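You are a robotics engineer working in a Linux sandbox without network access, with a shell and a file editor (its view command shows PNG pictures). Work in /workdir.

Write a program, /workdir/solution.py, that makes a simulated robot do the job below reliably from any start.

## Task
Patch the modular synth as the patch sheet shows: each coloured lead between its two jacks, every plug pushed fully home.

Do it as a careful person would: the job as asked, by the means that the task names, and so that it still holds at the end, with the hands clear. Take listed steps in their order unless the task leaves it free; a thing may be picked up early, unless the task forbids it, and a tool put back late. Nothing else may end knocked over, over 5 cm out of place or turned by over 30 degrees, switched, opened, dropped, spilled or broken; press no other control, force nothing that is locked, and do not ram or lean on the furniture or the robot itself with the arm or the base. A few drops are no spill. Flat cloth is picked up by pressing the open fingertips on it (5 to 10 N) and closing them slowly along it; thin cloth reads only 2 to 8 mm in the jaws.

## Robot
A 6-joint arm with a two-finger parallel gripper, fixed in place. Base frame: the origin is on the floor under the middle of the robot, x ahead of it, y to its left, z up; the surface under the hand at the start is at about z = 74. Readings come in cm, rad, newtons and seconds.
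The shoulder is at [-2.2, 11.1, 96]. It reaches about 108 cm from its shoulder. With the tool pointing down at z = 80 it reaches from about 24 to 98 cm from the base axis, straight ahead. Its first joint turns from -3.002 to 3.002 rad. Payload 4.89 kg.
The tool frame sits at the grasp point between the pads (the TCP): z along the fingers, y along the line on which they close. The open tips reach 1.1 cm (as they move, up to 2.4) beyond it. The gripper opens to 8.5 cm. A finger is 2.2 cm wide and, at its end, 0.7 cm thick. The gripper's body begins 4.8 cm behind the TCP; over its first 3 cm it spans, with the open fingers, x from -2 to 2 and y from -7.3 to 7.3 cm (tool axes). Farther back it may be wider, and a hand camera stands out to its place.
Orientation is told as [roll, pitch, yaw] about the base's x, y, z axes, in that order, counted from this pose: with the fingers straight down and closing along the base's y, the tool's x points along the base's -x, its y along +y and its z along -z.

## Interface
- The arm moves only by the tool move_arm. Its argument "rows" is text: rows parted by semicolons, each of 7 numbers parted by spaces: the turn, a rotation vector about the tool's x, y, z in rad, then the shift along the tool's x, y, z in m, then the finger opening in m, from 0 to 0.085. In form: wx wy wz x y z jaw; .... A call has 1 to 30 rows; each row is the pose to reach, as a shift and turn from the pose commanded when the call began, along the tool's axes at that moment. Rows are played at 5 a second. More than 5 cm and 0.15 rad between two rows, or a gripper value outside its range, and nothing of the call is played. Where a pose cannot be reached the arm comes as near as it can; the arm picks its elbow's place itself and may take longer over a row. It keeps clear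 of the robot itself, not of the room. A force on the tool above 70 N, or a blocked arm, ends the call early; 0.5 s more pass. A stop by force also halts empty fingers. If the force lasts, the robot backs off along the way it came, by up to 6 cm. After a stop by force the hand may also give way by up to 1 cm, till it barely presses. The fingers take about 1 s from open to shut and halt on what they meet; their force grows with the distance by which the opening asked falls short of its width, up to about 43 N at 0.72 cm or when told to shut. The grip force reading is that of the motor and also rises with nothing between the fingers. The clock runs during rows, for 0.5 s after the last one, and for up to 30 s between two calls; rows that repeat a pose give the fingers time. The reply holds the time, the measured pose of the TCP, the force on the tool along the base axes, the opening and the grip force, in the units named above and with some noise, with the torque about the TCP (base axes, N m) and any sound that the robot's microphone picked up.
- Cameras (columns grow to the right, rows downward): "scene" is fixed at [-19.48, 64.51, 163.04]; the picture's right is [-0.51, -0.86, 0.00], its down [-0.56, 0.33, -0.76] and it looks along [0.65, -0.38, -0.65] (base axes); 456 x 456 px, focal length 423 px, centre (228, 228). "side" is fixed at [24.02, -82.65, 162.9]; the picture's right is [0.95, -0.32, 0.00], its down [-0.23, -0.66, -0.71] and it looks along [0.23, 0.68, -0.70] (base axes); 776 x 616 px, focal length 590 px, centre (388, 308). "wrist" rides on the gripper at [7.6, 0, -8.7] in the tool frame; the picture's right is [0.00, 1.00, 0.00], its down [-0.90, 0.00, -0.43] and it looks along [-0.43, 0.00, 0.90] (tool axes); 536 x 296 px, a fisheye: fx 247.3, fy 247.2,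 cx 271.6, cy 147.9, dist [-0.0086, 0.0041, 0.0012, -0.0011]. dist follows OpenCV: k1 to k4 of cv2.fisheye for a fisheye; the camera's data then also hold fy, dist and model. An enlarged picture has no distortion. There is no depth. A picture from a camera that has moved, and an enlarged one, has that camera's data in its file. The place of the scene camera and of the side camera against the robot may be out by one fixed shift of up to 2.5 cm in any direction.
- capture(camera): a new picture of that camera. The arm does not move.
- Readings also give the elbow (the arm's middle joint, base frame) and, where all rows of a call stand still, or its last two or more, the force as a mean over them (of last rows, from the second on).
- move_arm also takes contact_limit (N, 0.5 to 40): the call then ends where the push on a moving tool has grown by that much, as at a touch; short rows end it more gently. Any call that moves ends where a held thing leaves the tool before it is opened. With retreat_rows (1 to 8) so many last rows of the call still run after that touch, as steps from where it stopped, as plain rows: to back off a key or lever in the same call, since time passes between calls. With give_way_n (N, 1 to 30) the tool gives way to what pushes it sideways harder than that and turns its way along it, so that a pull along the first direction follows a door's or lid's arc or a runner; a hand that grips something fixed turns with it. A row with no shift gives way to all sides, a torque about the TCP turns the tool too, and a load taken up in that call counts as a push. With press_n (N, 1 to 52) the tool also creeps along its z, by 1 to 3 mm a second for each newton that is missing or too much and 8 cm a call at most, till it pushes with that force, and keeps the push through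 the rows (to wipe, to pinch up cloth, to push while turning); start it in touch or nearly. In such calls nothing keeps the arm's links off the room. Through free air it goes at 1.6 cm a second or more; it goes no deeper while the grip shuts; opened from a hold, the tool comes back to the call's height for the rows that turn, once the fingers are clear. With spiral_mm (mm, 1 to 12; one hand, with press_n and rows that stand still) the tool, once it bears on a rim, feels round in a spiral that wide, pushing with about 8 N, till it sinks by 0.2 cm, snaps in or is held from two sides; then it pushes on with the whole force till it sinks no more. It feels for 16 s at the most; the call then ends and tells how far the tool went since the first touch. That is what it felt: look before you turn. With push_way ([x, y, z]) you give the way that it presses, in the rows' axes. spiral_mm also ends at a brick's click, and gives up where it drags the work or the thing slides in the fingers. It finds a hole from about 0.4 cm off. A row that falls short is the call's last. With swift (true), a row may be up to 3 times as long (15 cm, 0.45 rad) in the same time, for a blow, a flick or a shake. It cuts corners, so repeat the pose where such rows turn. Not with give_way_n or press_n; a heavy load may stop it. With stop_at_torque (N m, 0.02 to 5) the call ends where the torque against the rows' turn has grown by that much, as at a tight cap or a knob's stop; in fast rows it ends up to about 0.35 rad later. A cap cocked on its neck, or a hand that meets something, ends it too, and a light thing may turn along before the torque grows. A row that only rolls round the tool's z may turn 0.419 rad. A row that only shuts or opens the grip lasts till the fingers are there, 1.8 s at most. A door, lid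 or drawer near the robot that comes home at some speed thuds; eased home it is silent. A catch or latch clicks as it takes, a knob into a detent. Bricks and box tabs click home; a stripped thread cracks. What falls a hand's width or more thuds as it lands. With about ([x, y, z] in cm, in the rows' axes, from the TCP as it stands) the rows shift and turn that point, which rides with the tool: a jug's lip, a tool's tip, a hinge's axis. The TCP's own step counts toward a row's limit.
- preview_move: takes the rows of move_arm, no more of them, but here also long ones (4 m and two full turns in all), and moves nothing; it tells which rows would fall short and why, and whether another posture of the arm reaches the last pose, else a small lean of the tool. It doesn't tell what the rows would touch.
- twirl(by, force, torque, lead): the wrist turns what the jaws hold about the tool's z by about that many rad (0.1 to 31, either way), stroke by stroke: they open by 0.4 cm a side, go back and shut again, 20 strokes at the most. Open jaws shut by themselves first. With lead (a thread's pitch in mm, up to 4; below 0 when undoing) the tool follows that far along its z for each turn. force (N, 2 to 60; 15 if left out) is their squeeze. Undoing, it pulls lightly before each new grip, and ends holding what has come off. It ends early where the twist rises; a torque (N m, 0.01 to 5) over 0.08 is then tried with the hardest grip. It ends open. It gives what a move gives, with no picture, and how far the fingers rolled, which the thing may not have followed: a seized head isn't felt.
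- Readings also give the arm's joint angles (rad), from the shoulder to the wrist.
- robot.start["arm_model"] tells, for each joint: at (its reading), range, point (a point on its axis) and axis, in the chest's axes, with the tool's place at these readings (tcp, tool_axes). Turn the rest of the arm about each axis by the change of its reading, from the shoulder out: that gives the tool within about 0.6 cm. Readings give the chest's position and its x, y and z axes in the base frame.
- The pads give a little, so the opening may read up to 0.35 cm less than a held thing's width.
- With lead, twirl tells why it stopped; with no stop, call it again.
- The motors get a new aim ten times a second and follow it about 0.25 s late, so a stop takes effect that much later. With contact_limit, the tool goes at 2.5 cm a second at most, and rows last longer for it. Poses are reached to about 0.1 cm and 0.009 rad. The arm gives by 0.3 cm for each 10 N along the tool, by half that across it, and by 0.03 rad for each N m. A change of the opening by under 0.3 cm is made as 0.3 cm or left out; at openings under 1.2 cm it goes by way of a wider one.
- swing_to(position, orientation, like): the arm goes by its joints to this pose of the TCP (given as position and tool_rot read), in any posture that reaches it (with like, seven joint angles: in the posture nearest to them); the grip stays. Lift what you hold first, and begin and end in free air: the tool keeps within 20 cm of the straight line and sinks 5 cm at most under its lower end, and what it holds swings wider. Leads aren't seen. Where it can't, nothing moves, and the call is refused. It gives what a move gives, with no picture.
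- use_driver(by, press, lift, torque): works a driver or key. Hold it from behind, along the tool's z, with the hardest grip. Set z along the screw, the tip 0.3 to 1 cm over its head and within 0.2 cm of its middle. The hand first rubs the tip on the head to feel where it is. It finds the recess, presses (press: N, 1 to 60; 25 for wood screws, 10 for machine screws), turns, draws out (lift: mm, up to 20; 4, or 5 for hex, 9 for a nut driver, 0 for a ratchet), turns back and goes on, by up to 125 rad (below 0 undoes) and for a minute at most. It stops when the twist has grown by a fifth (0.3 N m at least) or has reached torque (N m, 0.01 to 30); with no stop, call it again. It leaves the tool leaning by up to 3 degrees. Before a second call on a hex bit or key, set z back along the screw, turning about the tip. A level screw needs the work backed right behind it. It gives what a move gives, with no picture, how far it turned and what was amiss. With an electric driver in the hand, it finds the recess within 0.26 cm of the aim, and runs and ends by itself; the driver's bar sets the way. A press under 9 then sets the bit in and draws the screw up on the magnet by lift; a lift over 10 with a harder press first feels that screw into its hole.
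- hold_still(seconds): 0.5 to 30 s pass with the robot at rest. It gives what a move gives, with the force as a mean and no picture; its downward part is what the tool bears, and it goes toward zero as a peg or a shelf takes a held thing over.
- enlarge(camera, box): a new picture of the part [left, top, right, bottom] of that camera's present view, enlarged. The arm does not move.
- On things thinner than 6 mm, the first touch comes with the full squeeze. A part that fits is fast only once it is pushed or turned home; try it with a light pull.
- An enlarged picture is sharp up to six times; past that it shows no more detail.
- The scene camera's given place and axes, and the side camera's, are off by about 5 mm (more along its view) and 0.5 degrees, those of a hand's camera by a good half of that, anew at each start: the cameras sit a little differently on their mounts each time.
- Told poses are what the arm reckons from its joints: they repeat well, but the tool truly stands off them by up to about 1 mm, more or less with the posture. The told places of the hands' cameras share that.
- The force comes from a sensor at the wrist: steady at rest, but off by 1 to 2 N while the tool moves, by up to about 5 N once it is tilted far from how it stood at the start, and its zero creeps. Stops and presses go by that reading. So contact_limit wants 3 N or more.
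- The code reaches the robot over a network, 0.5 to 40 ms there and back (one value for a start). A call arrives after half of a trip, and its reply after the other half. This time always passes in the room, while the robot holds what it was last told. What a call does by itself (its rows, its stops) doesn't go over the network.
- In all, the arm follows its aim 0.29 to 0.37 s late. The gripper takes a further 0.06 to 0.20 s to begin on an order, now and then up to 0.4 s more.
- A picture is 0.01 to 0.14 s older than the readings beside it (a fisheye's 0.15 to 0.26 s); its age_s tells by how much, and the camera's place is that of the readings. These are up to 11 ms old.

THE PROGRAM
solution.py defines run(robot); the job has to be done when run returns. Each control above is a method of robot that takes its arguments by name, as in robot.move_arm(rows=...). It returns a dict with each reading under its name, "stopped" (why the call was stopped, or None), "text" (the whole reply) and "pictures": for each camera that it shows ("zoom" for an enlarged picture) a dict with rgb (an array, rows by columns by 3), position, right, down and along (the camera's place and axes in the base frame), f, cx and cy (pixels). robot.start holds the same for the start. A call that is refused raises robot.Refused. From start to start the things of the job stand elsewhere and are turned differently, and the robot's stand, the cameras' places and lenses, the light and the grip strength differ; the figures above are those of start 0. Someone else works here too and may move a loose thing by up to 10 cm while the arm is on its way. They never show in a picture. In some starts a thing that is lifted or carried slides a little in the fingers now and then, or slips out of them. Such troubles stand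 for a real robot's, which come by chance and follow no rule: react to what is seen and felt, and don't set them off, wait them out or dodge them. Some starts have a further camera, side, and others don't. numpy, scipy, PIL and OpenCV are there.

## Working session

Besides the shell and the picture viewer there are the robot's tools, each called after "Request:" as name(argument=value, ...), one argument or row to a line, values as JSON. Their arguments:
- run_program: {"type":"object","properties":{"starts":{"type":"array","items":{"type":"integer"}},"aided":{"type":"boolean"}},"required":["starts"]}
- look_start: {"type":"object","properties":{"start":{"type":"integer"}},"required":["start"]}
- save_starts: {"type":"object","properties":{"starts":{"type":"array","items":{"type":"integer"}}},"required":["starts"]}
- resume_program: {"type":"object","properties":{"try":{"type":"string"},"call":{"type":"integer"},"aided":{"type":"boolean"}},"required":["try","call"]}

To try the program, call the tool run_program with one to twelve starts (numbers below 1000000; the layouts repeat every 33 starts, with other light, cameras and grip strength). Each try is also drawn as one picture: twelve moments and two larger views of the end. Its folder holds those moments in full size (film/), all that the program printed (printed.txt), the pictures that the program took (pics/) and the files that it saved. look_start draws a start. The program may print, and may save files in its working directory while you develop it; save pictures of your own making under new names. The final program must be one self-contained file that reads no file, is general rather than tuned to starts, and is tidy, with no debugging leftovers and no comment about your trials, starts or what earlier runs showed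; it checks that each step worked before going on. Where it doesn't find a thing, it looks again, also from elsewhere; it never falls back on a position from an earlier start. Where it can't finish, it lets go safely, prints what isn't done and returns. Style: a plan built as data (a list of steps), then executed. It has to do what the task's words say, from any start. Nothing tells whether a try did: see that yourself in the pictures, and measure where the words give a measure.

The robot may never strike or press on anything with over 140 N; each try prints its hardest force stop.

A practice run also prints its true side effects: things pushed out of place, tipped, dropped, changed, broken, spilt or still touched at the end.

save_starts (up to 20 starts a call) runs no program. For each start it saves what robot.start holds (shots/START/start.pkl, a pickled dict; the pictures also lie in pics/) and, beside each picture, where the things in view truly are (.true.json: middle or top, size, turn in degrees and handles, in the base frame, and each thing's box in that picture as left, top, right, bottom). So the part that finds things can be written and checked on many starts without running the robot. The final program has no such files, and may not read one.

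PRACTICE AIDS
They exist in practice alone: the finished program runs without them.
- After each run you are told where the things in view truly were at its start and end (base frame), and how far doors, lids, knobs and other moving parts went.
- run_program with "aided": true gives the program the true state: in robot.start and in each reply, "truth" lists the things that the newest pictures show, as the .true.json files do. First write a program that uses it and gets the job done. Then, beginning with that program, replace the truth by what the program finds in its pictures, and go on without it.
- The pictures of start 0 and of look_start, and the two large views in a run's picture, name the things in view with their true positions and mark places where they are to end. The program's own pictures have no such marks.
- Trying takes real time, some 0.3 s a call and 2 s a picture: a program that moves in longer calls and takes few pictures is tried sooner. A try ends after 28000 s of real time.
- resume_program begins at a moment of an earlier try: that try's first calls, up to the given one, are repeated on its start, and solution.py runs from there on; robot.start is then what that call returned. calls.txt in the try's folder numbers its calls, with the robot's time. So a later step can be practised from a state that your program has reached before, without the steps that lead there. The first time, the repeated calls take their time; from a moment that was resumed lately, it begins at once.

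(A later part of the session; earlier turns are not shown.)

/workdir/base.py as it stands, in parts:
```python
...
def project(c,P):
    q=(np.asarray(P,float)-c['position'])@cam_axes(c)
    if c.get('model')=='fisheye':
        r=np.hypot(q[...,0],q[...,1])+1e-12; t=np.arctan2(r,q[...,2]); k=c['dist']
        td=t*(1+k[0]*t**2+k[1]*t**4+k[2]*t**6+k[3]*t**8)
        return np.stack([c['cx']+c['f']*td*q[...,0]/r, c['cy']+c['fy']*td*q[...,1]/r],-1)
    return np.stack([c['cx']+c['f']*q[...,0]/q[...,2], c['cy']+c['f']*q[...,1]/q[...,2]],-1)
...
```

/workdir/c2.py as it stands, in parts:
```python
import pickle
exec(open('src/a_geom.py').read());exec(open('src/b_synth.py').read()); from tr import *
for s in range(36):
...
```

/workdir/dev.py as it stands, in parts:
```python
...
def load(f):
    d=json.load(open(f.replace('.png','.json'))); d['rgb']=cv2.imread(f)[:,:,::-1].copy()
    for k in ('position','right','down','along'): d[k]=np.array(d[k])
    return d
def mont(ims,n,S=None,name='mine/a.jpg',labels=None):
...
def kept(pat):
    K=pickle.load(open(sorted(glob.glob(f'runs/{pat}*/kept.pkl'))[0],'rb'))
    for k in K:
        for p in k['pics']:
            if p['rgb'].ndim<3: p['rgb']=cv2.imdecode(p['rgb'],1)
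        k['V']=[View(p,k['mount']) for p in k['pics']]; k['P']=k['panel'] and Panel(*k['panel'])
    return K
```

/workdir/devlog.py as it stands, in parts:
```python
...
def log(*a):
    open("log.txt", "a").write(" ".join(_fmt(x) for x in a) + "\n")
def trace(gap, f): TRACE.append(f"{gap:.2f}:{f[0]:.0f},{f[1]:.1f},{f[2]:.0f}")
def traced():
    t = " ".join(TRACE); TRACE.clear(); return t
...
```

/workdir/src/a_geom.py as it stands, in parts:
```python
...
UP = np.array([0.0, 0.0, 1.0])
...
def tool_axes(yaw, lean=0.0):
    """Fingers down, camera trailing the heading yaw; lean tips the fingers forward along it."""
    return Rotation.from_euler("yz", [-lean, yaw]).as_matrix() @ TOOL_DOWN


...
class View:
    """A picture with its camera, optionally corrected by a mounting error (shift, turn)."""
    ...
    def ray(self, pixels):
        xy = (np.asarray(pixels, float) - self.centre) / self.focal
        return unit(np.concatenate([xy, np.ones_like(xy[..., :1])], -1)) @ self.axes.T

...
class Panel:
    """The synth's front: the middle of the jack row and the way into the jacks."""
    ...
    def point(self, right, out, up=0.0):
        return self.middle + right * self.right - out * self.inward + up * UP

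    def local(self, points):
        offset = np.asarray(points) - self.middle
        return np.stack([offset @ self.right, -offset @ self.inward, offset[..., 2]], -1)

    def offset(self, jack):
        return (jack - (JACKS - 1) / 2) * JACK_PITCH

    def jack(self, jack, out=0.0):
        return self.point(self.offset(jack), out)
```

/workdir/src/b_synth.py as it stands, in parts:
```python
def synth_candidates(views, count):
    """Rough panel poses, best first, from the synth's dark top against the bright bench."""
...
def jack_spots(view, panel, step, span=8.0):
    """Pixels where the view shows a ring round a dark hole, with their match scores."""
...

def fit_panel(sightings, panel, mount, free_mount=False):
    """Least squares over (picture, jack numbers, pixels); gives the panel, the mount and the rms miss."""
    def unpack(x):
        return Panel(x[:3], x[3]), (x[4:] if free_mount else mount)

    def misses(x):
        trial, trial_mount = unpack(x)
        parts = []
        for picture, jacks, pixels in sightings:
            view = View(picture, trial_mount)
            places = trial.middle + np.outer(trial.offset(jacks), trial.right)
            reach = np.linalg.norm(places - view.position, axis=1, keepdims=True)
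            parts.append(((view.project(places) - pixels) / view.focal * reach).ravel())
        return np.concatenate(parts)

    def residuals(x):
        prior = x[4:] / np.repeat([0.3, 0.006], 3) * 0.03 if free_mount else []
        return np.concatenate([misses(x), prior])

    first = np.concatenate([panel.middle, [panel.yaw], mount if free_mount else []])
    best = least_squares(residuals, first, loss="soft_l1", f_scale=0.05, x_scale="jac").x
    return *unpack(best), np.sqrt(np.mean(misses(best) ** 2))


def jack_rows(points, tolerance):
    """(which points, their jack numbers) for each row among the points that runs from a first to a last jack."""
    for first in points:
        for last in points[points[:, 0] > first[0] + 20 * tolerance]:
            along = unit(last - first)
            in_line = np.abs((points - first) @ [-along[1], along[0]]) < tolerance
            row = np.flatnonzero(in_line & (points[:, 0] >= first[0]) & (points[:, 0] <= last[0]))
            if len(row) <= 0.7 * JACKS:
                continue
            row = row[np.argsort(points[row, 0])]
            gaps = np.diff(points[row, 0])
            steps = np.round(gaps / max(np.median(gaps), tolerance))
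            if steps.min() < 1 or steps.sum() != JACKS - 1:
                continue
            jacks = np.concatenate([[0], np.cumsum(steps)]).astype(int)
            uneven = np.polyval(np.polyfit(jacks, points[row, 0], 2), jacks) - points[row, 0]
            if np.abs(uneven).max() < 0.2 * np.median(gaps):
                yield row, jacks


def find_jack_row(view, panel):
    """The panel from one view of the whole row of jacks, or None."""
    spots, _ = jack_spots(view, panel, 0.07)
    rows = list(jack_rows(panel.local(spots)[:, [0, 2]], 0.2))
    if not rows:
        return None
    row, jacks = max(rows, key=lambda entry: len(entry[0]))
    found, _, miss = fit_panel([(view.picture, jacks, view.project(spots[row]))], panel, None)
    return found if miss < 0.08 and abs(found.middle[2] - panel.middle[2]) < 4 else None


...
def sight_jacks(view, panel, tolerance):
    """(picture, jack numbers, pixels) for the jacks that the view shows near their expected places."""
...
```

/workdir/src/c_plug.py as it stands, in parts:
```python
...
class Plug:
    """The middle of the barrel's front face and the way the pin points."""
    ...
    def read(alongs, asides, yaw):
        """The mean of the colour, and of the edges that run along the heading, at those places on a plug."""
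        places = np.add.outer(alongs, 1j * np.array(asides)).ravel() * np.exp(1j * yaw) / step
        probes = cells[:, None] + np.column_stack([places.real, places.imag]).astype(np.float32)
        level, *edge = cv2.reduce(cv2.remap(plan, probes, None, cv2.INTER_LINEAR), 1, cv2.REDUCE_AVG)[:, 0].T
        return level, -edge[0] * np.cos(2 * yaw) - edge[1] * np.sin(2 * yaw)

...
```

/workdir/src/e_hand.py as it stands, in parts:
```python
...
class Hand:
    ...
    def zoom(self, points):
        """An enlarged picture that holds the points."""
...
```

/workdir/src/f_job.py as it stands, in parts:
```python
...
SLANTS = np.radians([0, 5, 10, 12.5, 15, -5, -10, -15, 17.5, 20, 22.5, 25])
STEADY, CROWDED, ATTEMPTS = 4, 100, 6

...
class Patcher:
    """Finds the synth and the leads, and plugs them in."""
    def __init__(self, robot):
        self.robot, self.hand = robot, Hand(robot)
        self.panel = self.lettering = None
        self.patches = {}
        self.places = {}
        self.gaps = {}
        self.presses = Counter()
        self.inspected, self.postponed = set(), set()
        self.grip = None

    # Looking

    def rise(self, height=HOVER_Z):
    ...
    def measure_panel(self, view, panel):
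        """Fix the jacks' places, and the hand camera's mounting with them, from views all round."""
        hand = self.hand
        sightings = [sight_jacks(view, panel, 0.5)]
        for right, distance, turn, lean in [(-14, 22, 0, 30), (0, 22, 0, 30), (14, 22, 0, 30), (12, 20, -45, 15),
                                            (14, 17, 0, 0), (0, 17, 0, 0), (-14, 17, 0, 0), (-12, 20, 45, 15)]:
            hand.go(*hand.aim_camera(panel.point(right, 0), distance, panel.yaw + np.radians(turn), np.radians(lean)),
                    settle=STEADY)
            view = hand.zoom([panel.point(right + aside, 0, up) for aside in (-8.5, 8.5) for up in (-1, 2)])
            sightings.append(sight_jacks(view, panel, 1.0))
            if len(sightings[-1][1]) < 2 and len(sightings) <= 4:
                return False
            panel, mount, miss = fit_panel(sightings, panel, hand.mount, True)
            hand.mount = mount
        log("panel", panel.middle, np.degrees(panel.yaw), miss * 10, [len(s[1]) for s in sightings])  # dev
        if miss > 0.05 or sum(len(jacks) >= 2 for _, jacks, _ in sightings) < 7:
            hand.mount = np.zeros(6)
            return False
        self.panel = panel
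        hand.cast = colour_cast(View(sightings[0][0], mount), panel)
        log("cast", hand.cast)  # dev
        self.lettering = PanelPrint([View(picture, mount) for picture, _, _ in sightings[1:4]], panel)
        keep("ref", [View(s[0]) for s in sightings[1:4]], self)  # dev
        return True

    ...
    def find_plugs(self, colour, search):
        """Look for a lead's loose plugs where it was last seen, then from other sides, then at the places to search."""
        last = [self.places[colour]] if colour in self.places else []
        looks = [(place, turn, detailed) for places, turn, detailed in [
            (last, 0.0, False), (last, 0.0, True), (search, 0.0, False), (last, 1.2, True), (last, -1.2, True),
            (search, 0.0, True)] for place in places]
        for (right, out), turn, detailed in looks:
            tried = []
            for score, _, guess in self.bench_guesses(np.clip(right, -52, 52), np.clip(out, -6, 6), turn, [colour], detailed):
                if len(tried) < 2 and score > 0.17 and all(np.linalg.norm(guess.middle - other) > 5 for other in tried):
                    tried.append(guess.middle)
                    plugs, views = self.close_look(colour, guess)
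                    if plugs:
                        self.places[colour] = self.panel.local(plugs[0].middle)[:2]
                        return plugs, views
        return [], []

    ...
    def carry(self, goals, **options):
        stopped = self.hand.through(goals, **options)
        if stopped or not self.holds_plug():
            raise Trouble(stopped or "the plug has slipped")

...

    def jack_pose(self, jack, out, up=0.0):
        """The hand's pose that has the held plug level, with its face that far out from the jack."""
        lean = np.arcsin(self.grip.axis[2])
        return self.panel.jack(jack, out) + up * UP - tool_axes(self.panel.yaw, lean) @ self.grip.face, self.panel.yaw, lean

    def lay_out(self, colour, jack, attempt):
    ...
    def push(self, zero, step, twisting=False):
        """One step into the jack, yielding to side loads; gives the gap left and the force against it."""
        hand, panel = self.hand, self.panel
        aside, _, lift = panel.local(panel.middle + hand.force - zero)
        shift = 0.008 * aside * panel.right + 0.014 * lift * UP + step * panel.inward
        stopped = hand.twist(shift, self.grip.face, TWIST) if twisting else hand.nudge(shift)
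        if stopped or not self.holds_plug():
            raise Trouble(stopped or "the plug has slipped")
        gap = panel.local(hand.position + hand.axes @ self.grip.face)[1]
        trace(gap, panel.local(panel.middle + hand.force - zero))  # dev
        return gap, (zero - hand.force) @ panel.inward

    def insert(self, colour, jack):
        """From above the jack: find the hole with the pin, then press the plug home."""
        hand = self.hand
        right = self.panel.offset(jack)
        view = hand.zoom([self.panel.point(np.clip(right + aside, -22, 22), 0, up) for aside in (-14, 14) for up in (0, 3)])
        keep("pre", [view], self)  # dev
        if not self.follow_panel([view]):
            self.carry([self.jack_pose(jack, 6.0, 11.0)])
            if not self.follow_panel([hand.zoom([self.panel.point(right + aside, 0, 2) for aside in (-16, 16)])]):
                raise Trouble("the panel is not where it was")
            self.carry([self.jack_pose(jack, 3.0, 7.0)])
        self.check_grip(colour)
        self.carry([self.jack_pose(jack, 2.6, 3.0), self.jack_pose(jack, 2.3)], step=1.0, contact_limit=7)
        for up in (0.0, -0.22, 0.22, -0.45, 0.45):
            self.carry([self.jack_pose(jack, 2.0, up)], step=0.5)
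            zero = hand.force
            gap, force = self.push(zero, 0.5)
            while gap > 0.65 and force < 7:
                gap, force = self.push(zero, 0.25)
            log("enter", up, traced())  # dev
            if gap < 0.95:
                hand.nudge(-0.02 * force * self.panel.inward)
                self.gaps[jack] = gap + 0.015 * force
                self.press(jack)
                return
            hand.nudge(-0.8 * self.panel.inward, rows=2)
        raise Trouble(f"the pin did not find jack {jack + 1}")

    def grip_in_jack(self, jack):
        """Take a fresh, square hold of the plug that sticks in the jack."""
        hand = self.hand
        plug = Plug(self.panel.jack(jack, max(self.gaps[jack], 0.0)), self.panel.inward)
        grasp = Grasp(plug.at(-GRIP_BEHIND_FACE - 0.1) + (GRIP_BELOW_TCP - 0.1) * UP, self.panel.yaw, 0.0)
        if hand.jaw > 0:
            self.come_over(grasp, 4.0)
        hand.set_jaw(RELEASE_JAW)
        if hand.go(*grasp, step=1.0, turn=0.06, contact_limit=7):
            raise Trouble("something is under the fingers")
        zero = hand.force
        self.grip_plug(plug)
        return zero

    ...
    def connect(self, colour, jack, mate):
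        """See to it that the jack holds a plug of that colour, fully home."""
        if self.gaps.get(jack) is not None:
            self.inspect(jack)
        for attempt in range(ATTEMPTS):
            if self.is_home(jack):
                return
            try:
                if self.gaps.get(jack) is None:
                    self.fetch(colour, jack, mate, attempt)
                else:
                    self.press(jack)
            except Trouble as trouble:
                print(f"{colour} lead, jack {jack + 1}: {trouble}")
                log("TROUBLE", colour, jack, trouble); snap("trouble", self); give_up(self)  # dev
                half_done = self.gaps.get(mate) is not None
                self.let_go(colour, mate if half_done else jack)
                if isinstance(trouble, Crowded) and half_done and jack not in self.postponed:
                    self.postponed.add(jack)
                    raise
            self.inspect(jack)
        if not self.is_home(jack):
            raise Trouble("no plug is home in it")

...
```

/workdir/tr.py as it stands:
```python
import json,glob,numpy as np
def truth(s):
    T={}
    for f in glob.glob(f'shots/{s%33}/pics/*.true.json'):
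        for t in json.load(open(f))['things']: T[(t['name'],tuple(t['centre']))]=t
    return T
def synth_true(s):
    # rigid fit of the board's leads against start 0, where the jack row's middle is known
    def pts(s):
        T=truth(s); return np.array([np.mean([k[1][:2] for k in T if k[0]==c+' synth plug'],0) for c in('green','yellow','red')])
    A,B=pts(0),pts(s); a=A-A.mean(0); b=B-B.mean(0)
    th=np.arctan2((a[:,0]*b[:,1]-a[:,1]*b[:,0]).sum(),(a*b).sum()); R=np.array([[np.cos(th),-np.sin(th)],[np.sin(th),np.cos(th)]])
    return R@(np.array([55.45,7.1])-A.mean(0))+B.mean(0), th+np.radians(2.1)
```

View /workdir/mine/a.jpg

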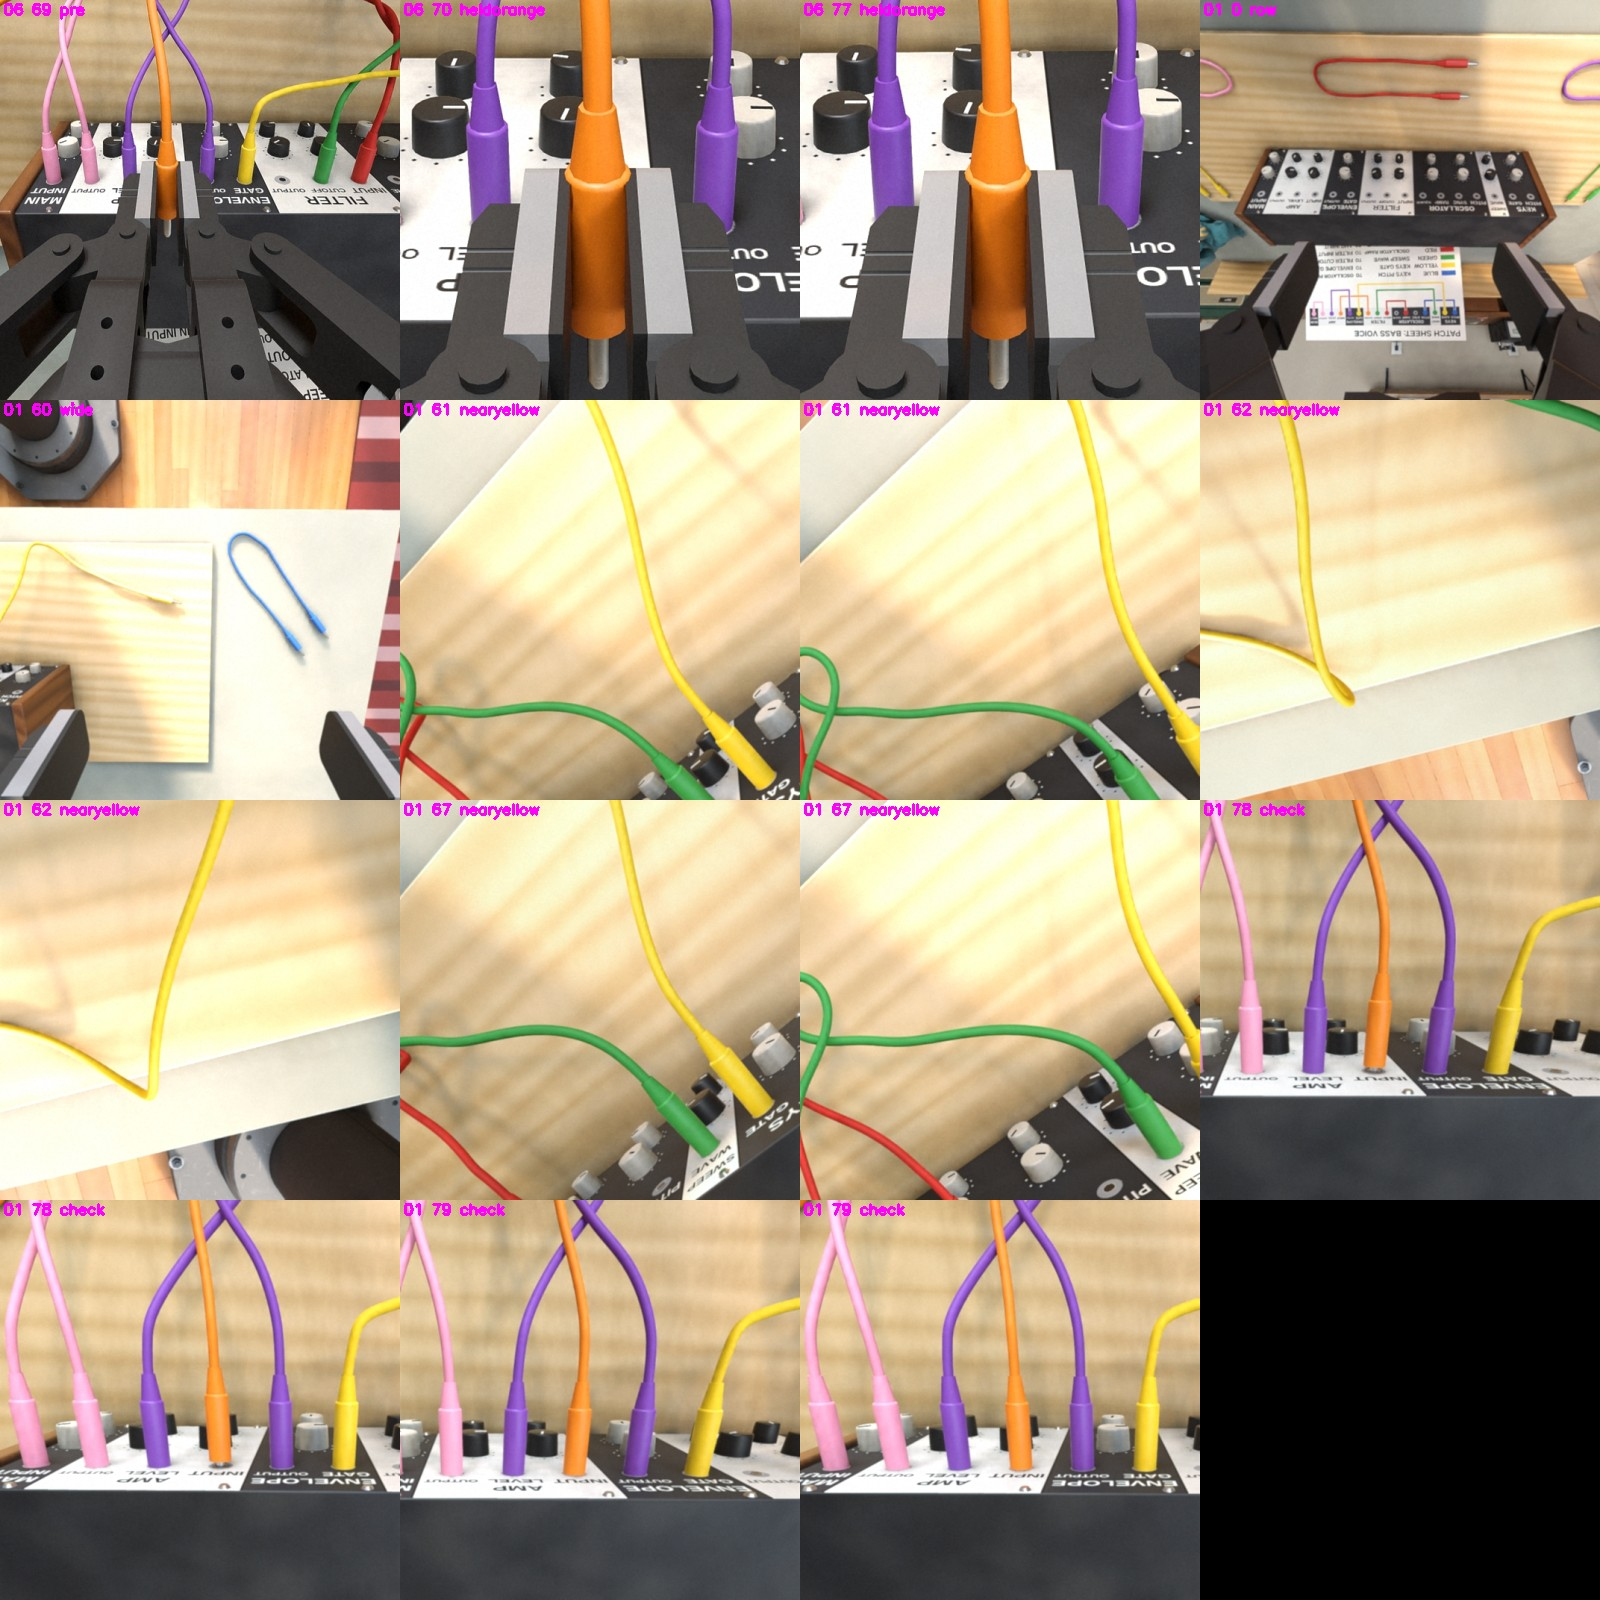

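```bash
cd /workdir && python3 - <<'EOF'
import glob,re,numpy as np
for d in sorted(glob.glob('runs/024_*')+glob.glob('runs/028_*')):
    L=open(d+'/log.txt').read().split('\n'); F=[];miss=0
    for l in L:
        if l.startswith('enter'):
            p=[[float(x) for x in re.split('[:,]',t)] for t in l.split()[2:]]
            if p[-1][0]<0.95: F.append(np.sum([q[1] for q in p]))
            else: miss+=1
    pl=[l for l in L if l.startswith('panel [')]
    if F: print(d[5:],'sum side force: mean %.1f sd %.1f'%(np.mean(F),np.std(F)),'misses',miss,pl[-1][26:])
EOF
cat > t22.py <<'EOF'
exec(open('dev.py').read())
K=kept('028_start201'); v=K[0]['V'][0]
st=pickle.load(open('shots/201/start.pkl','rb')); g=synth_candidates([View(p) for n,p in st['pictures'].items() if n!='wrist'],1)[0]
P=K[2]['P']; print(P.local(g.middle),np.degrees(g.yaw-P.yaw))
for i in (0,1):
    sp,sc=jack_spots(K[i]['V'][0],g,0.07); l=g.local(sp); o=np.argsort(l[:,0]); print(np.round(np.c_[l[o][:,[0,2]],sc[o]],2).tolist())
EOF
python3 t22.py
```

```text
024_start105 sum side force: mean -0.5 sd 2.9 misses 0 44.98 0.09 [16 6 6 6 7 6 6 6 7]
024_start108 sum side force: mean 5.1 sd 2.5 misses 0 44.99 0.07 [16 6 6 6 7 6 6 6 7]
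024_start111 sum side force: mean 2.8 sd 3.0 misses 2 45.92 0.10 [16 6 6 6 7 6 6 6 7]
024_start113 sum side force: mean 0.5 sd 3.4 misses 0 45.78 0.10 [16 6 6 6 5 6 6 6 7]
024_start114 sum side force: mean -1.4 sd 2.8 misses 0 44.96 0.07 [16 6 6 6 7 6 6 6 7]
024_start116 sum side force: mean -3.3 sd 2.3 misses 0 44.99 0.15 [16 6 6 6 7 6 6 6 7]
024_start121 sum side force: mean -3.9 sd 2.6 misses 0 44.03 0.07 [12 6 6 6 7 6 6 6 7]
024_start122 sum side force: mean -6.1 sd 2.3 misses 0 44.94 0.11 [16 6 6 6 7 6 6 6 7]
024_start125 sum side force: mean 2.0 sd 3.2 misses 0 44.97 0.10 [16 6 6 6 7 6 6 6 7]
024_start82 sum side force: mean 1.6 sd 2.6 misses 0 45.04 0.10 [16 6 6 6 7 6 6 6 7]
024_start91 sum side force: mean -1.3 sd 2.6 misses 0 45.15 0.08 [16 6 6 6 7 6 6 6 7]
028_start111 sum side force: mean 3.2 sd 1.4 misses 0 45.90 0.06 [16 6 6 6 7 6 6 6 7]
028_start119 sum side force: mean -5.5 sd 2.9 misses 0 44.99 0.11 [16 6 6 6 7 6 6 6 7]
028_start201 sum side force: mean 2.5 sd 2.6 misses 0 .01 0.11 [16 6 6 6 1 6 6 6 7]
028_start203 sum side force: mean 4.0 sd 2.0 misses 0 46.96 0.08 [16 6 6 6 7 6 6 6 7]
028_start206 sum side force: mean -7.6 sd 2.2 misses 7 45.02 0.10 [16 6 6 6 0 6 6 6 7]
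028_start208 sum side force: mean 2.2 sd 2.7 misses 0 43.58 0.08 [16 6 6 6 7 6 6 6 7]
028_start219 sum side force: mean 0.1 sd 2.9 misses 0 45.01 0.07 [16 6 6 6 7 6 6 6 7]
028_start223 sum side force: mean 1.5 sd 3.1 misses 0 45.10 0.09 [16 6 6 6 7 6 6 6 7]
028_start225 sum side force: mean 4.4 sd 3.0 misses 0 44.95 0.08 [16 6 6 6 7 6 6 6 7]
028_start226 sum side force: mean 0.7 sd 3.4 misses 0 45.05 0.11 [16 6 6 6 7 6 6 6 7]
028_start228 sum side force: mean 5.4 sd 2.5 misses 0 44.98 0.10 [16 6 6 6 7 6 6 6 7]
028_start232 sum side force: mean 0.3 sd 3.5 misses 0 43.47 0.09 [16 6 6 6 7 6 6 6 7]
[-1.94758908 -1.00746172  0.03675245] -0.007550536286593094
[[-19.28, -0.23, 0.89], [-16.5, -0.25, 0.89], [-13.7, -0.27, 0.88], [-10.9, -0.29, 0.88], [-8.11, -0.3, 0.91], [-5.31, -0.32, 0.92], [-2.51, -0.34, 0.94], [0.28, -0.36, 0.9], [3.11, -0.37, 0.87], [5.9, -0.39, 0.88], [8.71, -0.41, 0.91], [11.52, -0.43, 0.92], [14.34, -0.44, 0.89], [16.39, 1.88, 0.74], [16.59, 0.8, 0.82], [17.15, -0.45, 0.9], [17.56, 0.8, 0.75], [19.97, -0.47, 0.9], [22.79, -0.49, 0.9]]
[[-19.07, -0.08, 0.91], [-16.31, -0.1, 0.94], [-13.54, -0.11, 0.91], [-12.96, 1.16, 0.73], [-10.77, -0.14, 0.94], [-8.0, -0.15, 0.93], [-5.23, -0.17, 0.93], [-2.45, -0.19, 0.96], [0.31, -0.2, 0.9], [3.1, -0.22, 0.89], [5.87, -0.23, 0.91], [8.65, -0.26, 0.95], [11.43, -0.27, 0.93], [14.21, -0.29, 0.91], [16.26, 1.99, 0.78], [16.45, 0.93, 0.8], [17.0, -0.31, 0.92], [17.41, 0.94, 0.75], [18.93, 0.92, 0.73], [19.79, -0.32, 0.93], [22.58, -0.34, 0.94]]
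```

```bash
cd /workdir && head -5 runs/028_start201/log.txt; ls runs/028_start206/pics | grep zoom.png | head -12 | tr '\n' ' '; ls runs/028_start201/pics | grep zoom.png | head -12 | tr '\n' ' '; python3 - <<'EOF'
exec(open('dev.py').read())
ims=[]
for r,ix in (('028_start206',(3,4,8)),('028_start201',(4,5,9))):
    F=sorted(glob.glob(f'runs/{r}/pics/*zoom.png'))
    ims+=[load(F[i])['rgb'] for i in ix]
mont(ims,3)
EOF
```

```text
# 0 row 7.70 call 5
panel [55.88 7.30 85.36] -0.02 0.06 [16 6 6 6 0 0 0 0 7]
# 1 row 34.40 call 24
panel [55.99 7.05 84.66] 0.01 0.11 [16 6 6 6 1 6 6 6 7]
cast [1.05 1.00 1.01]
006_zoom.png 009_zoom.png 011_zoom.png 013_zoom.png 016_zoom.png 018_zoom.png 021_zoom.png 023_zoom.png 026_zoom.png 029_zoom.png 032_zoom.png 035_zoom.png 006_zoom.png 008_zoom.png 010_zoom.png 013_zoom.png 015_zoom.png 018_zoom.png 020_zoom.png 022_zoom.png 025_zoom.png 028_zoom.png 031_zoom.png 033_zoom.png 
```

View /workdir/mine/a.jpg

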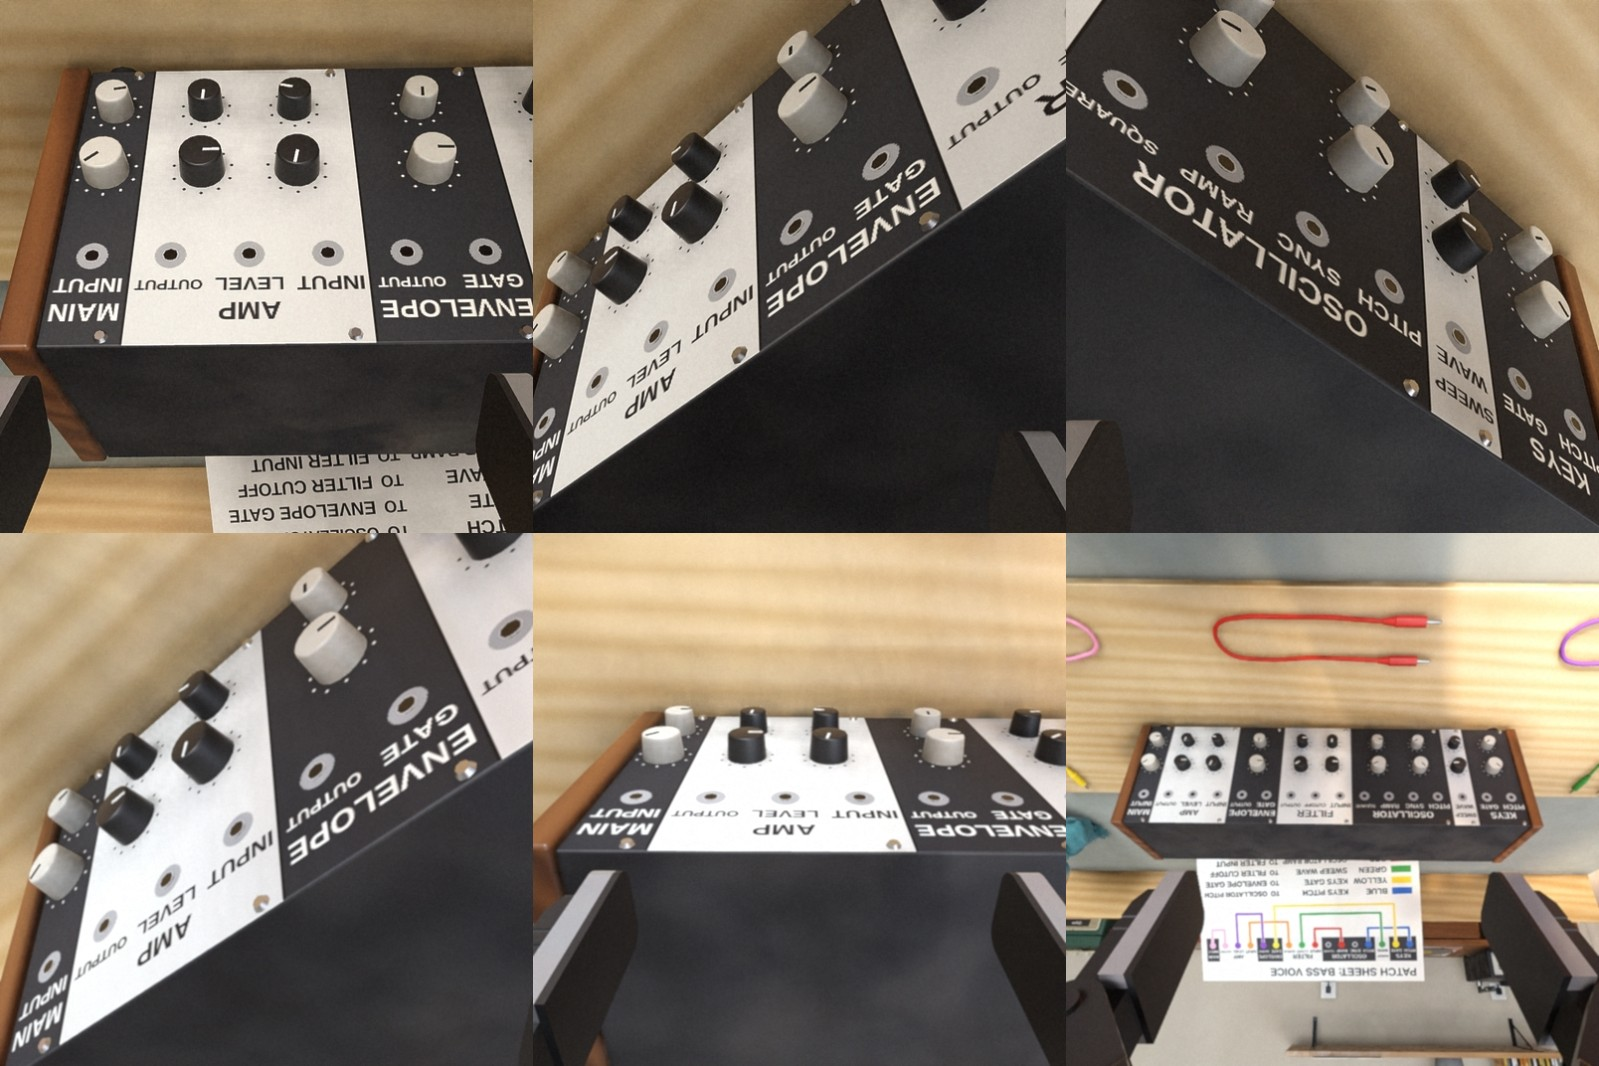

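```bash
cd /workdir && cat > t23.py <<'EOF'
exec(open('dev.py').read())
for r in sorted(glob.glob('runs/028_*')):
    s=r.split('start')[1]
    F=sorted(glob.glob(f'{r}/pics/*zoom.png'))[:9]; pics=[load(f) for f in F]
    st=pickle.load(open(f'shots/{s}/start.pkl','rb')) if s!='111' else None
    old=[l for l in open(r+'/log.txt') if l.startswith('panel [')][-1].strip()
    m=[float(x) for x in old.split('[')[1].split(']')[0].split()]; g=Panel(np.add(m,[1,1,0]),np.radians(float(old.split(']')[1].split()[0])))
    view=View(pics[0]); panel=find_jack_row(view,g); z0=panel.middle-m
    sightings=[sight_jacks(view,panel,0.5)]; worst=0
    for p in pics[1:]:
        sightings.append(sight_jacks(View(p),panel,1.2))
        _,j,px=sightings[-1]; v=View(p); ray=v.ray(px); hit=v.position+ray*(((panel.middle-v.position)@panel.inward)/(ray@panel.inward))[:,None]; l=panel.local(hit)
        if len(j): worst=max(worst,np.hypot(l[:,0]-panel.offset(j),l[:,2]).max())
        panel,_,miss=fit_panel(sightings,panel,None)
    panel,mount,miss=fit_panel(sightings,panel,np.zeros(6),True)
    print(s,old[6:],'|',np.round(z0,1),np.round(panel.local(m),2),round(miss*10,2),[len(x[1]) for x in sightings],'worst %.2f'%worst,np.round(mount[:3],2),np.round(np.degrees(mount[3:]),2))
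EOF
python3 t23.py
```

```text
111 [45.38 33.49 84.67] 45.90 0.06 [16 6 6 6 7 6 6 6 7] | [ 0.3 -0.  -0.3] [ 0. -0. -0.] 0.06 [16, 6, 6, 6, 7, 6, 6, 6, 7] worst 0.72 [ 0.31  0.11 -0.28] [ 0.02 -0.11 -0.18]
119 [45.32 48.08 84.74] 44.99 0.11 [16 6 6 6 7 6 6 6 7] | [ 0.3 -0.2  0.1] [ 0.   -0.    0.01] 0.11 [16, 6, 6, 6, 7, 6, 6, 6, 7] worst 0.74 [ 0.32 -0.09 -0.03] [0.12 0.04 0.31]
201 [55.99 7.05 84.66] 0.01 0.11 [16 6 6 6 1 6 6 6 7] | [-0.6  0.3  0.8] [0.01 0.   0.02] 0.08 [16, 6, 6, 6, 1, 5, 5, 6, 7] worst 1.17 [-0.29 -0.17  1.  ] [ 0.3   0.02 -0.28]
203 [59.05 47.59 84.67] 46.96 0.08 [16 6 6 6 7 6 6 6 7] | [ 0.1  0.6 -0. ] [-0.  0. -0.] 0.08 [16, 6, 6, 6, 7, 6, 6, 6, 7] worst 0.65 [-0.14 -0.25 -0.43] [ 0.05 -0.21 -0.17]
206 [41.76 44.47 84.65] 45.02 0.10 [16 6 6 6 0 6 6 6 7] | [ 0.5  0.5 -0.1] [ 0.02 -0.02  0.01] 0.11 [16, 6, 6, 6, 5, 6, 6, 6, 7] worst 1.20 [-0.01 -0.39 -0.66] [-0.07  0.08  0.27]
208 [53.42 34.48 84.75] 43.58 0.08 [16 6 6 6 7 6 6 6 7] | [-0.2 -0.1  0.2] [ 0.01  0.   -0.  ] 0.08 [16, 6, 6, 6, 7, 6, 6, 6, 7] worst 0.41 [-0.01  0.01  0.26] [ 0.2  -0.06 -0.14]
219 [55.81 37.44 84.74] 45.01 0.07 [16 6 6 6 7 6 6 6 7] | [ 0.4  0.1 -0.4] [ 0. -0.  0.] 0.07 [16, 6, 6, 6, 7, 6, 6, 6, 7] worst 1.02 [ 0.23  0.17 -0.5 ] [ 0.01 -0.02  0.12]
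223 [56.39 37.07 84.69] 45.10 0.09 [16 6 6 6 7 6 6 6 7] | [ 0.1  0.2 -0. ] [-0.  0.  0.] 0.09 [16, 6, 6, 6, 7, 6, 6, 6, 7] worst 0.30 [ 0.03  0.04 -0.14] [ 0.29 -0.11 -0.23]
225 [48.71 43.53 84.72] 44.95 0.08 [16 6 6 6 7 6 6 6 7] | [-0.1  0.1 -0.2] [ 0.01 -0.    0.  ] 0.08 [16, 6, 6, 6, 7, 6, 6, 6, 7] worst 0.18 [ 0.02 -0.   -0.09] [-0.31 -0.26  0.1 ]
226 [41.68 51.67 84.76] 45.05 0.11 [16 6 6 6 7 6 6 6 7] | [0.5 0.2 0.1] [ 0.  0. -0.] 0.11 [16, 6, 6, 6, 7, 6, 6, 6, 7] worst 1.02 [ 0.18 -0.32 -0.36] [ 0.03 -0.02  0.1 ]
228 [52.28 55.21 84.69] 44.98 0.10 [16 6 6 6 7 6 6 6 7] | [ 0.   0.1 -0.1] [-0.01 -0.    0.  ] 0.1 [16, 6, 6, 6, 7, 6, 6, 6, 7] worst 0.23 [ 0.12  0.05 -0.09] [ 0.   -0.27  0.12]
232 [52.11 47.34 84.75] 43.47 0.09 [16 6 6 6 7 6 6 6 7] | [-0.   0.2  0. ] [-0.   -0.    0.01] 0.09 [16, 6, 6, 6, 7, 6, 6, 6, 7] worst 0.47 [ 0.07 -0.08 -0.11] [ 0.02 -0.4   0.43]
```

```bash
cd /workdir && python3 - <<'EOF'
def sub(f,a,b):
    s=open(f).read(); assert s.count(a)==1,(f,a,s.count(a)); open(f,'w').write(s.replace(a,b))
s=open('src/b_synth.py').read()
a=s.index("def fit_panel("); b=s.index("def jack_rows(")
s=s[:a]+'''def fit_panel(sightings, panel, free_mount=False):
    """Least squares over (picture, jack numbers, pixels); gives the panel, the camera's mounting and the rms miss."""
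    def unpack(x):
        return Panel(x[:3], x[3]), (x[4:] if free_mount else None)

    def misses(x):
        trial, mount = unpack(x)
        parts = []
        for picture, jacks, pixels in sightings:
            view = View(picture, mount)
            places = trial.middle + np.outer(trial.offset(jacks), trial.right)
            reach = np.linalg.norm(places - view.position, axis=1, keepdims=True)
            parts.append(((view.project(places) - pixels) / view.focal * reach).ravel())
        return np.concatenate(parts)

    def residuals(x):
        prior = x[4:] / np.repeat([0.3, 0.006], 3) * 0.03 if free_mount else []
        return np.concatenate([misses(x), prior])

    first = np.concatenate([panel.middle, [panel.yaw], np.zeros(6 * free_mount)])
    best = least_squares(residuals, first, loss="soft_l1", f_scale=0.05, x_scale="jac").x
    return *unpack(best), np.sqrt(np.mean(misses(best) ** 2))


'''+s[b:]
open('src/b_synth.py','w').write(s)
sub('src/b_synth.py',"view.project(spots[row]))], panel, None)","view.project(spots[row]))], panel)")
sub('src/f_job.py','''            sightings.append(sight_jacks(view, panel, 1.0))
            if len(sightings[-1][1]) < 2 and len(sightings) <= 4:
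                return False
            panel, mount, miss = fit_panel(sightings, panel, hand.mount, True)
            hand.mount = mount
''','''            sightings.append(sight_jacks(view, panel, 1.2))
            if len(sightings[-1][1]) < 2 and len(sightings) <= 4:
                return False
            panel = fit_panel(sightings, panel)[0]
        panel, mount, miss = fit_panel(sightings, panel, free_mount=True)
        for tolerance in (1.2, 0.5):
            sightings = [sight_jacks(View(picture, mount), panel, tolerance) for picture, _, _ in sightings]
            panel, mount, miss = fit_panel(sightings, panel, free_mount=True)
''')
sub('src/f_job.py','''            hand.mount = np.zeros(6)
            return False
        self.panel = panel
''','''            return False
        self.panel, hand.mount = panel, mount
''')
EOF
cat > t23.py <<'EOF'
exec(open('dev.py').read())
class FakeHand:
    def __init__(s,pics): s.pics=list(pics); s.mount=np.zeros(6)
    def go(s,*a,**k): pass
    def aim_camera(s,*a): return ()
    def zoom(s,p): return View(s.pics.pop(0),s.mount)
def log(*a): print(*[np.round(x,2) for x in a[1:]],end=' ')
def keep(*a): pass
for r in sorted(glob.glob('runs/028_*')):
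    F=sorted(glob.glob(f'{r}/pics/*zoom.png'))[:9]; pics=[load(f) for f in F]
    old=[l for l in open(r+'/log.txt') if l.startswith('panel [')][-1].strip()
    m=[float(x) for x in old.split('[')[1].split(']')[0].split()]; g=Panel(np.add(m,[1,1,0]),np.radians(float(old.split(']')[1].split()[0])))
    view=View(pics[0]); panel=find_jack_row(view,g)
    job=Patcher.__new__(Patcher); job.hand=FakeHand(pics[1:]); print(r[-3:],end=' ')
    print(job.measure_panel(view,panel),np.round(job.panel.local(m),2),np.round(job.hand.mount[:3],2))
EOF
time python3 t23.py
```

```text
111 [45.38 33.49 84.67] 45.9 0.06 [16  6  6  6  7  6  6  6  7] [0.96 1.   1.06] True [ 0. -0. -0.] [ 0.31  0.11 -0.28]
119 [45.32 48.08 84.74] 44.99 0.11 [16  6  6  6  7  6  6  6  7] [0.93 1.   1.06] True [ 0. -0.  0.] [ 0.32 -0.09 -0.03]
201 [56.    7.04 84.66] 0.01 0.1 [16  6  6  6  6  6  6  6  7] [1.05 1.   1.01] True [-0.01  0.01 -0.  ] [-0.31 -0.16  1.  ]
203 [59.05 47.59 84.67] 46.97 0.08 [16  6  6  6  7  6  6  6  7] [1.08 1.   0.92] True [-0.  0. -0.] [-0.14 -0.25 -0.43]
206 [41.73 44.47 84.64] 45.01 0.11 [16  6  6  6  6  6  6  6  7] [1.05 1.   0.96] True [ 0.02 -0.02  0.01] [-0.01 -0.39 -0.66]
208 [53.42 34.49 84.75] 43.58 0.08 [16  6  6  6  7  6  6  6  7] [1.06 1.   1.01] True [ 0.01  0.   -0.  ] [-0.01  0.02  0.26]
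219 [55.81 37.44 84.74] 45.01 0.07 [16  6  6  6  7  6  6  6  7] [0.96 1.   1.05] True [-0. -0.  0.] [ 0.23  0.17 -0.5 ]
223 [56.39 37.07 84.69] 45.1 0.09 [16  6  6  6  7  6  6  6  7] [1.07 1.   0.97] True [-0.  0.  0.] [ 0.03  0.04 -0.14]
225 [48.71 43.53 84.72] 44.95 0.08 [16  6  6  6  7  6  6  6  7] [1.11 1.   0.93] True [ 0.01 -0.    0.  ] [ 0.02 -0.   -0.09]
226 [41.68 51.67 84.76] 45.05 0.11 [16  6  6  6  7  6  6  6  7] [1.06 1.   0.95] True [ 0.  0. -0.] [ 0.18 -0.32 -0.36]
228 [52.28 55.21 84.69] 44.98 0.1 [16  6  6  6  7  6  6  6  7] [0.9  1.   1.04] True [-0.01 -0.    0.  ] [ 0.12  0.05 -0.09]
232 [52.11 47.34 84.75] 43.47 0.09 [16  6  6  6  7  6  6  6  7] [1.02 1.   1.01] True [-0. -0.  0.] [ 0.08 -0.08 -0.11]
real	0m15.816s
user	0m15.301s
sys	0m0.736s
```

```bash
cd /workdir && python3 - <<'EOF'
def sub(f,a,b):
    s=open(f).read(); assert s.count(a)==1,(f,a,s.count(a)); open(f,'w').write(s.replace(a,b))
f='src/f_job.py'
sub(f,'''        self.grip = None

''','''        self.grip = None
        self.aim = 0.0

''')
sub(f,'''    def jack_pose(self, jack, out, up=0.0):
        """The hand's pose that has the held plug level, with its face that far out from the jack."""
        lean = np.arcsin(self.grip.axis[2])
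        return self.panel.jack(jack, out) + up * UP - tool_axes(self.panel.yaw, lean) @ self.grip.face, self.panel.yaw, lean
''','''    def jack_place(self, jack, out, up=0.0, aside=0.0):
        """A point before the jack, corrected sideways by where the pins have felt the holes so far."""
        return self.panel.point(self.panel.offset(jack) + self.aim + aside, out, up)

    def jack_pose(self, jack, out, up=0.0, aside=0.0):
        """The hand's pose that has the held plug level, with its face that far out from the jack."""
        yaw, lean = self.panel.yaw, np.arcsin(self.grip.axis[2])
        return self.jack_place(jack, out, up, aside) - tool_axes(yaw, lean) @ self.grip.face, yaw, lean

    def held_face(self):
        """Where the held plug's face is: right, out and up from the middle of the jack row."""
        return self.panel.local(self.hand.position + self.hand.axes @ self.grip.face)
''')
sub(f,'''        gap = panel.local(hand.position + hand.axes @ self.grip.face)[1]
        trace(gap, panel.local(panel.middle + hand.force - zero))  # dev
        return gap, (zero - hand.force) @ panel.inward
''','''        trace(self.held_face()[1], panel.local(panel.middle + hand.force - zero))  # dev
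        return self.held_face()[1], (zero - hand.force) @ panel.inward
''')
sub(f,'''        for up in (0.0, -0.22, 0.22, -0.45, 0.45):
            self.carry([self.jack_pose(jack, 2.0, up)], step=0.5)
''','''        for up, aside in PROBES:
            self.carry([self.jack_pose(jack, 2.0, up, aside)], step=0.5)
''')
sub(f,'''            log("enter", up, traced())  # dev
            if gap < 0.95:
''','''            log("enter", up, traced())  # dev
            if gap < 0.95:
                log("felt", self.aim, self.held_face()[0] - right, self.held_face()[2])  # dev
                self.aim = np.clip((self.aim + self.held_face()[0] - right) / 2, -0.15, 0.15)
''')
sub(f,"plug = Plug(self.panel.jack(jack, max(self.gaps[jack], 0.0)), self.panel.inward)","plug = Plug(self.jack_place(jack, max(self.gaps[jack], 0.0)), self.panel.inward)")
sub(f,'''STEADY, CROWDED''','''PROBES = [(0, 0), (0.2, 0), (-0.2, 0), (0.05, -0.18), (0.05, 0.18), (0.42, 0), (-0.42, 0)]
STEADY, CROWDED''')
sub(f,'''                if len(tried) < 2 and score > 0.17 and all(np.linalg.norm(guess.middle - other) > 5 for other in tried):
''','''                new = all(np.linalg.norm(guess.middle - other) > 5 for other in tried)
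                if new and score > 0.17 and len(tried) < (3 if detailed else 2):
''')
EOF
grep -h "^enter" runs/02[0-8]_*/log.txt | awk '{print $2, ($NF+0<0.95)}' | sort | uniq -c
```

```text
      4 -0.22 0
      1 -0.45 0
      4 0.00 0
    584 0.00 1
      1 0.22 0
      3 0.22 1
      1 0.45 0
```

```bash
cd /workdir && cat src/d_sheet.py; python3 - <<'EOF'
def sub(f,a,b):
    s=open(f).read(); assert s.count(a)==1,(f,a,s.count(a)); open(f,'w').write(s.replace(a,b))
f='src/f_job.py'
sub(f,'''            except Trouble as trouble:
                print(f"{colour} lead''','''            except (Trouble, self.robot.Refused) as trouble:
                print(f"{colour} lead''')
EOF
cat > fin.py <<'EOF'
# builds the stripped solution.py and lints it
import glob,ast,builtins,re,sys
src=''.join(open(f).read() for f in sorted(glob.glob('src/*.py')))
src=''.join(l for l in src.splitlines(True) if not l.rstrip().endswith('# dev'))
open(sys.argv[1] if len(sys.argv)>1 else 'solution.py','w').write(src)
tree=ast.parse(src)
loads={n.id for n in ast.walk(tree) if isinstance(n,ast.Name) and isinstance(n.ctx,ast.Load)}
attrs={n.attr for n in ast.walk(tree) if isinstance(n,ast.Attribute) and isinstance(n.ctx,ast.Load)}
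defined=set(dir(builtins))
for n in ast.walk(tree):
    if isinstance(n,(ast.FunctionDef,ast.ClassDef)):
        defined.add(n.name)
        if n.name not in loads|attrs and not n.name.startswith('__'): print('unused def',n.name)
    if isinstance(n,(ast.Import,ast.ImportFrom)):
        for a in n.names:
            defined.add(a.asname or a.name)
            if (a.asname or a.name) not in loads: print('unused import',a.name)
    if isinstance(n,ast.Name) and isinstance(n.ctx,ast.Store):
        defined.add(n.id)
        if n.id not in loads|attrs and n.id!='_': print('unused name',n.id,n.lineno)
    if isinstance(n,ast.Attribute) and isinstance(n.ctx,ast.Store) and n.attr not in attrs: print('unused attr',n.attr)
    if isinstance(n,ast.arg): defined.add(n.arg)
    if isinstance(n,ast.ExceptHandler) and n.name: defined.add(n.name)
    if isinstance(n,ast.FunctionDef):
        L={x.id for x in ast.walk(n) if isinstance(x,ast.Name) and isinstance(x.ctx,ast.Load)}
        for x in ast.walk(n):
            if isinstance(x,ast.Name) and isinstance(x.ctx,ast.Store) and x.id not in L and x.id!='_': print('unused local',n.name,x.id)
        for a in n.args.args:
            if a.arg not in L and a.arg!='self': print('unused arg',n.name,a.arg)
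print('undefined',loads-defined)
print(len(src.splitlines()),'lines; long:',[(i+1,len(l)) for i,l in enumerate(src.splitlines()) if len(l)>120])
EOF
python3 fin.py mine/final.py
```

```text
def read_patches(view, right):
    """{colour: its two jacks} from the sheet's row of coloured dots, or None; `right` is the sheet's right."""
    rgb = cv2.GaussianBlur(view.rgb.astype(np.float32), (0, 0), 1.0) + 1
    xx, yy, xy = (ndimage.gaussian_filter(np.ptp(rgb, axis=-1), 3.0, order) for order in ((0, 2), (2, 0), (1, 1)))
    roundness = -(xx + yy) / 2 - np.hypot((xx - yy) / 2, xy)
    dots = np.argwhere((roundness > 0.3) & (roundness == ndimage.maximum_filter(roundness, 11)))
    dots = dots[np.argsort(-roundness[tuple(dots.T)])[:120]]
    wanted = np.repeat(unit(list(COLOURS.values())), 2, axis=0)
    for row, jacks in jack_rows(dots[:, ::-1] * np.sign(view.axes[:, 0] @ right), 3.0):
        if len(row) >= len(wanted):
            tints = unit(rgb[tuple(dots[row].T)])
            pairs = np.sort(linear_sum_assignment(cdist(wanted, tints, "sqeuclidean"))[1].reshape(-1, 2))
            if all(cdist(*tints[pairs.T]).argmin(1) == np.arange(len(pairs))) and np.ptp(tints[pairs], axis=-1).min() > 0.08:
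                return {colour: jacks[pair].tolist() for colour, pair in zip(COLOURS, pairs)}
    return None
unused def run
undefined set()
1421 lines; long: [(486, 124), (527, 123), (618, 125), (689, 121), (764, 121), (942, 122), (965, 126), (1010, 121), (1092, 122), (1171, 122), (1216, 127), (1217, 121), (1238, 124), (1377, 122)]
```

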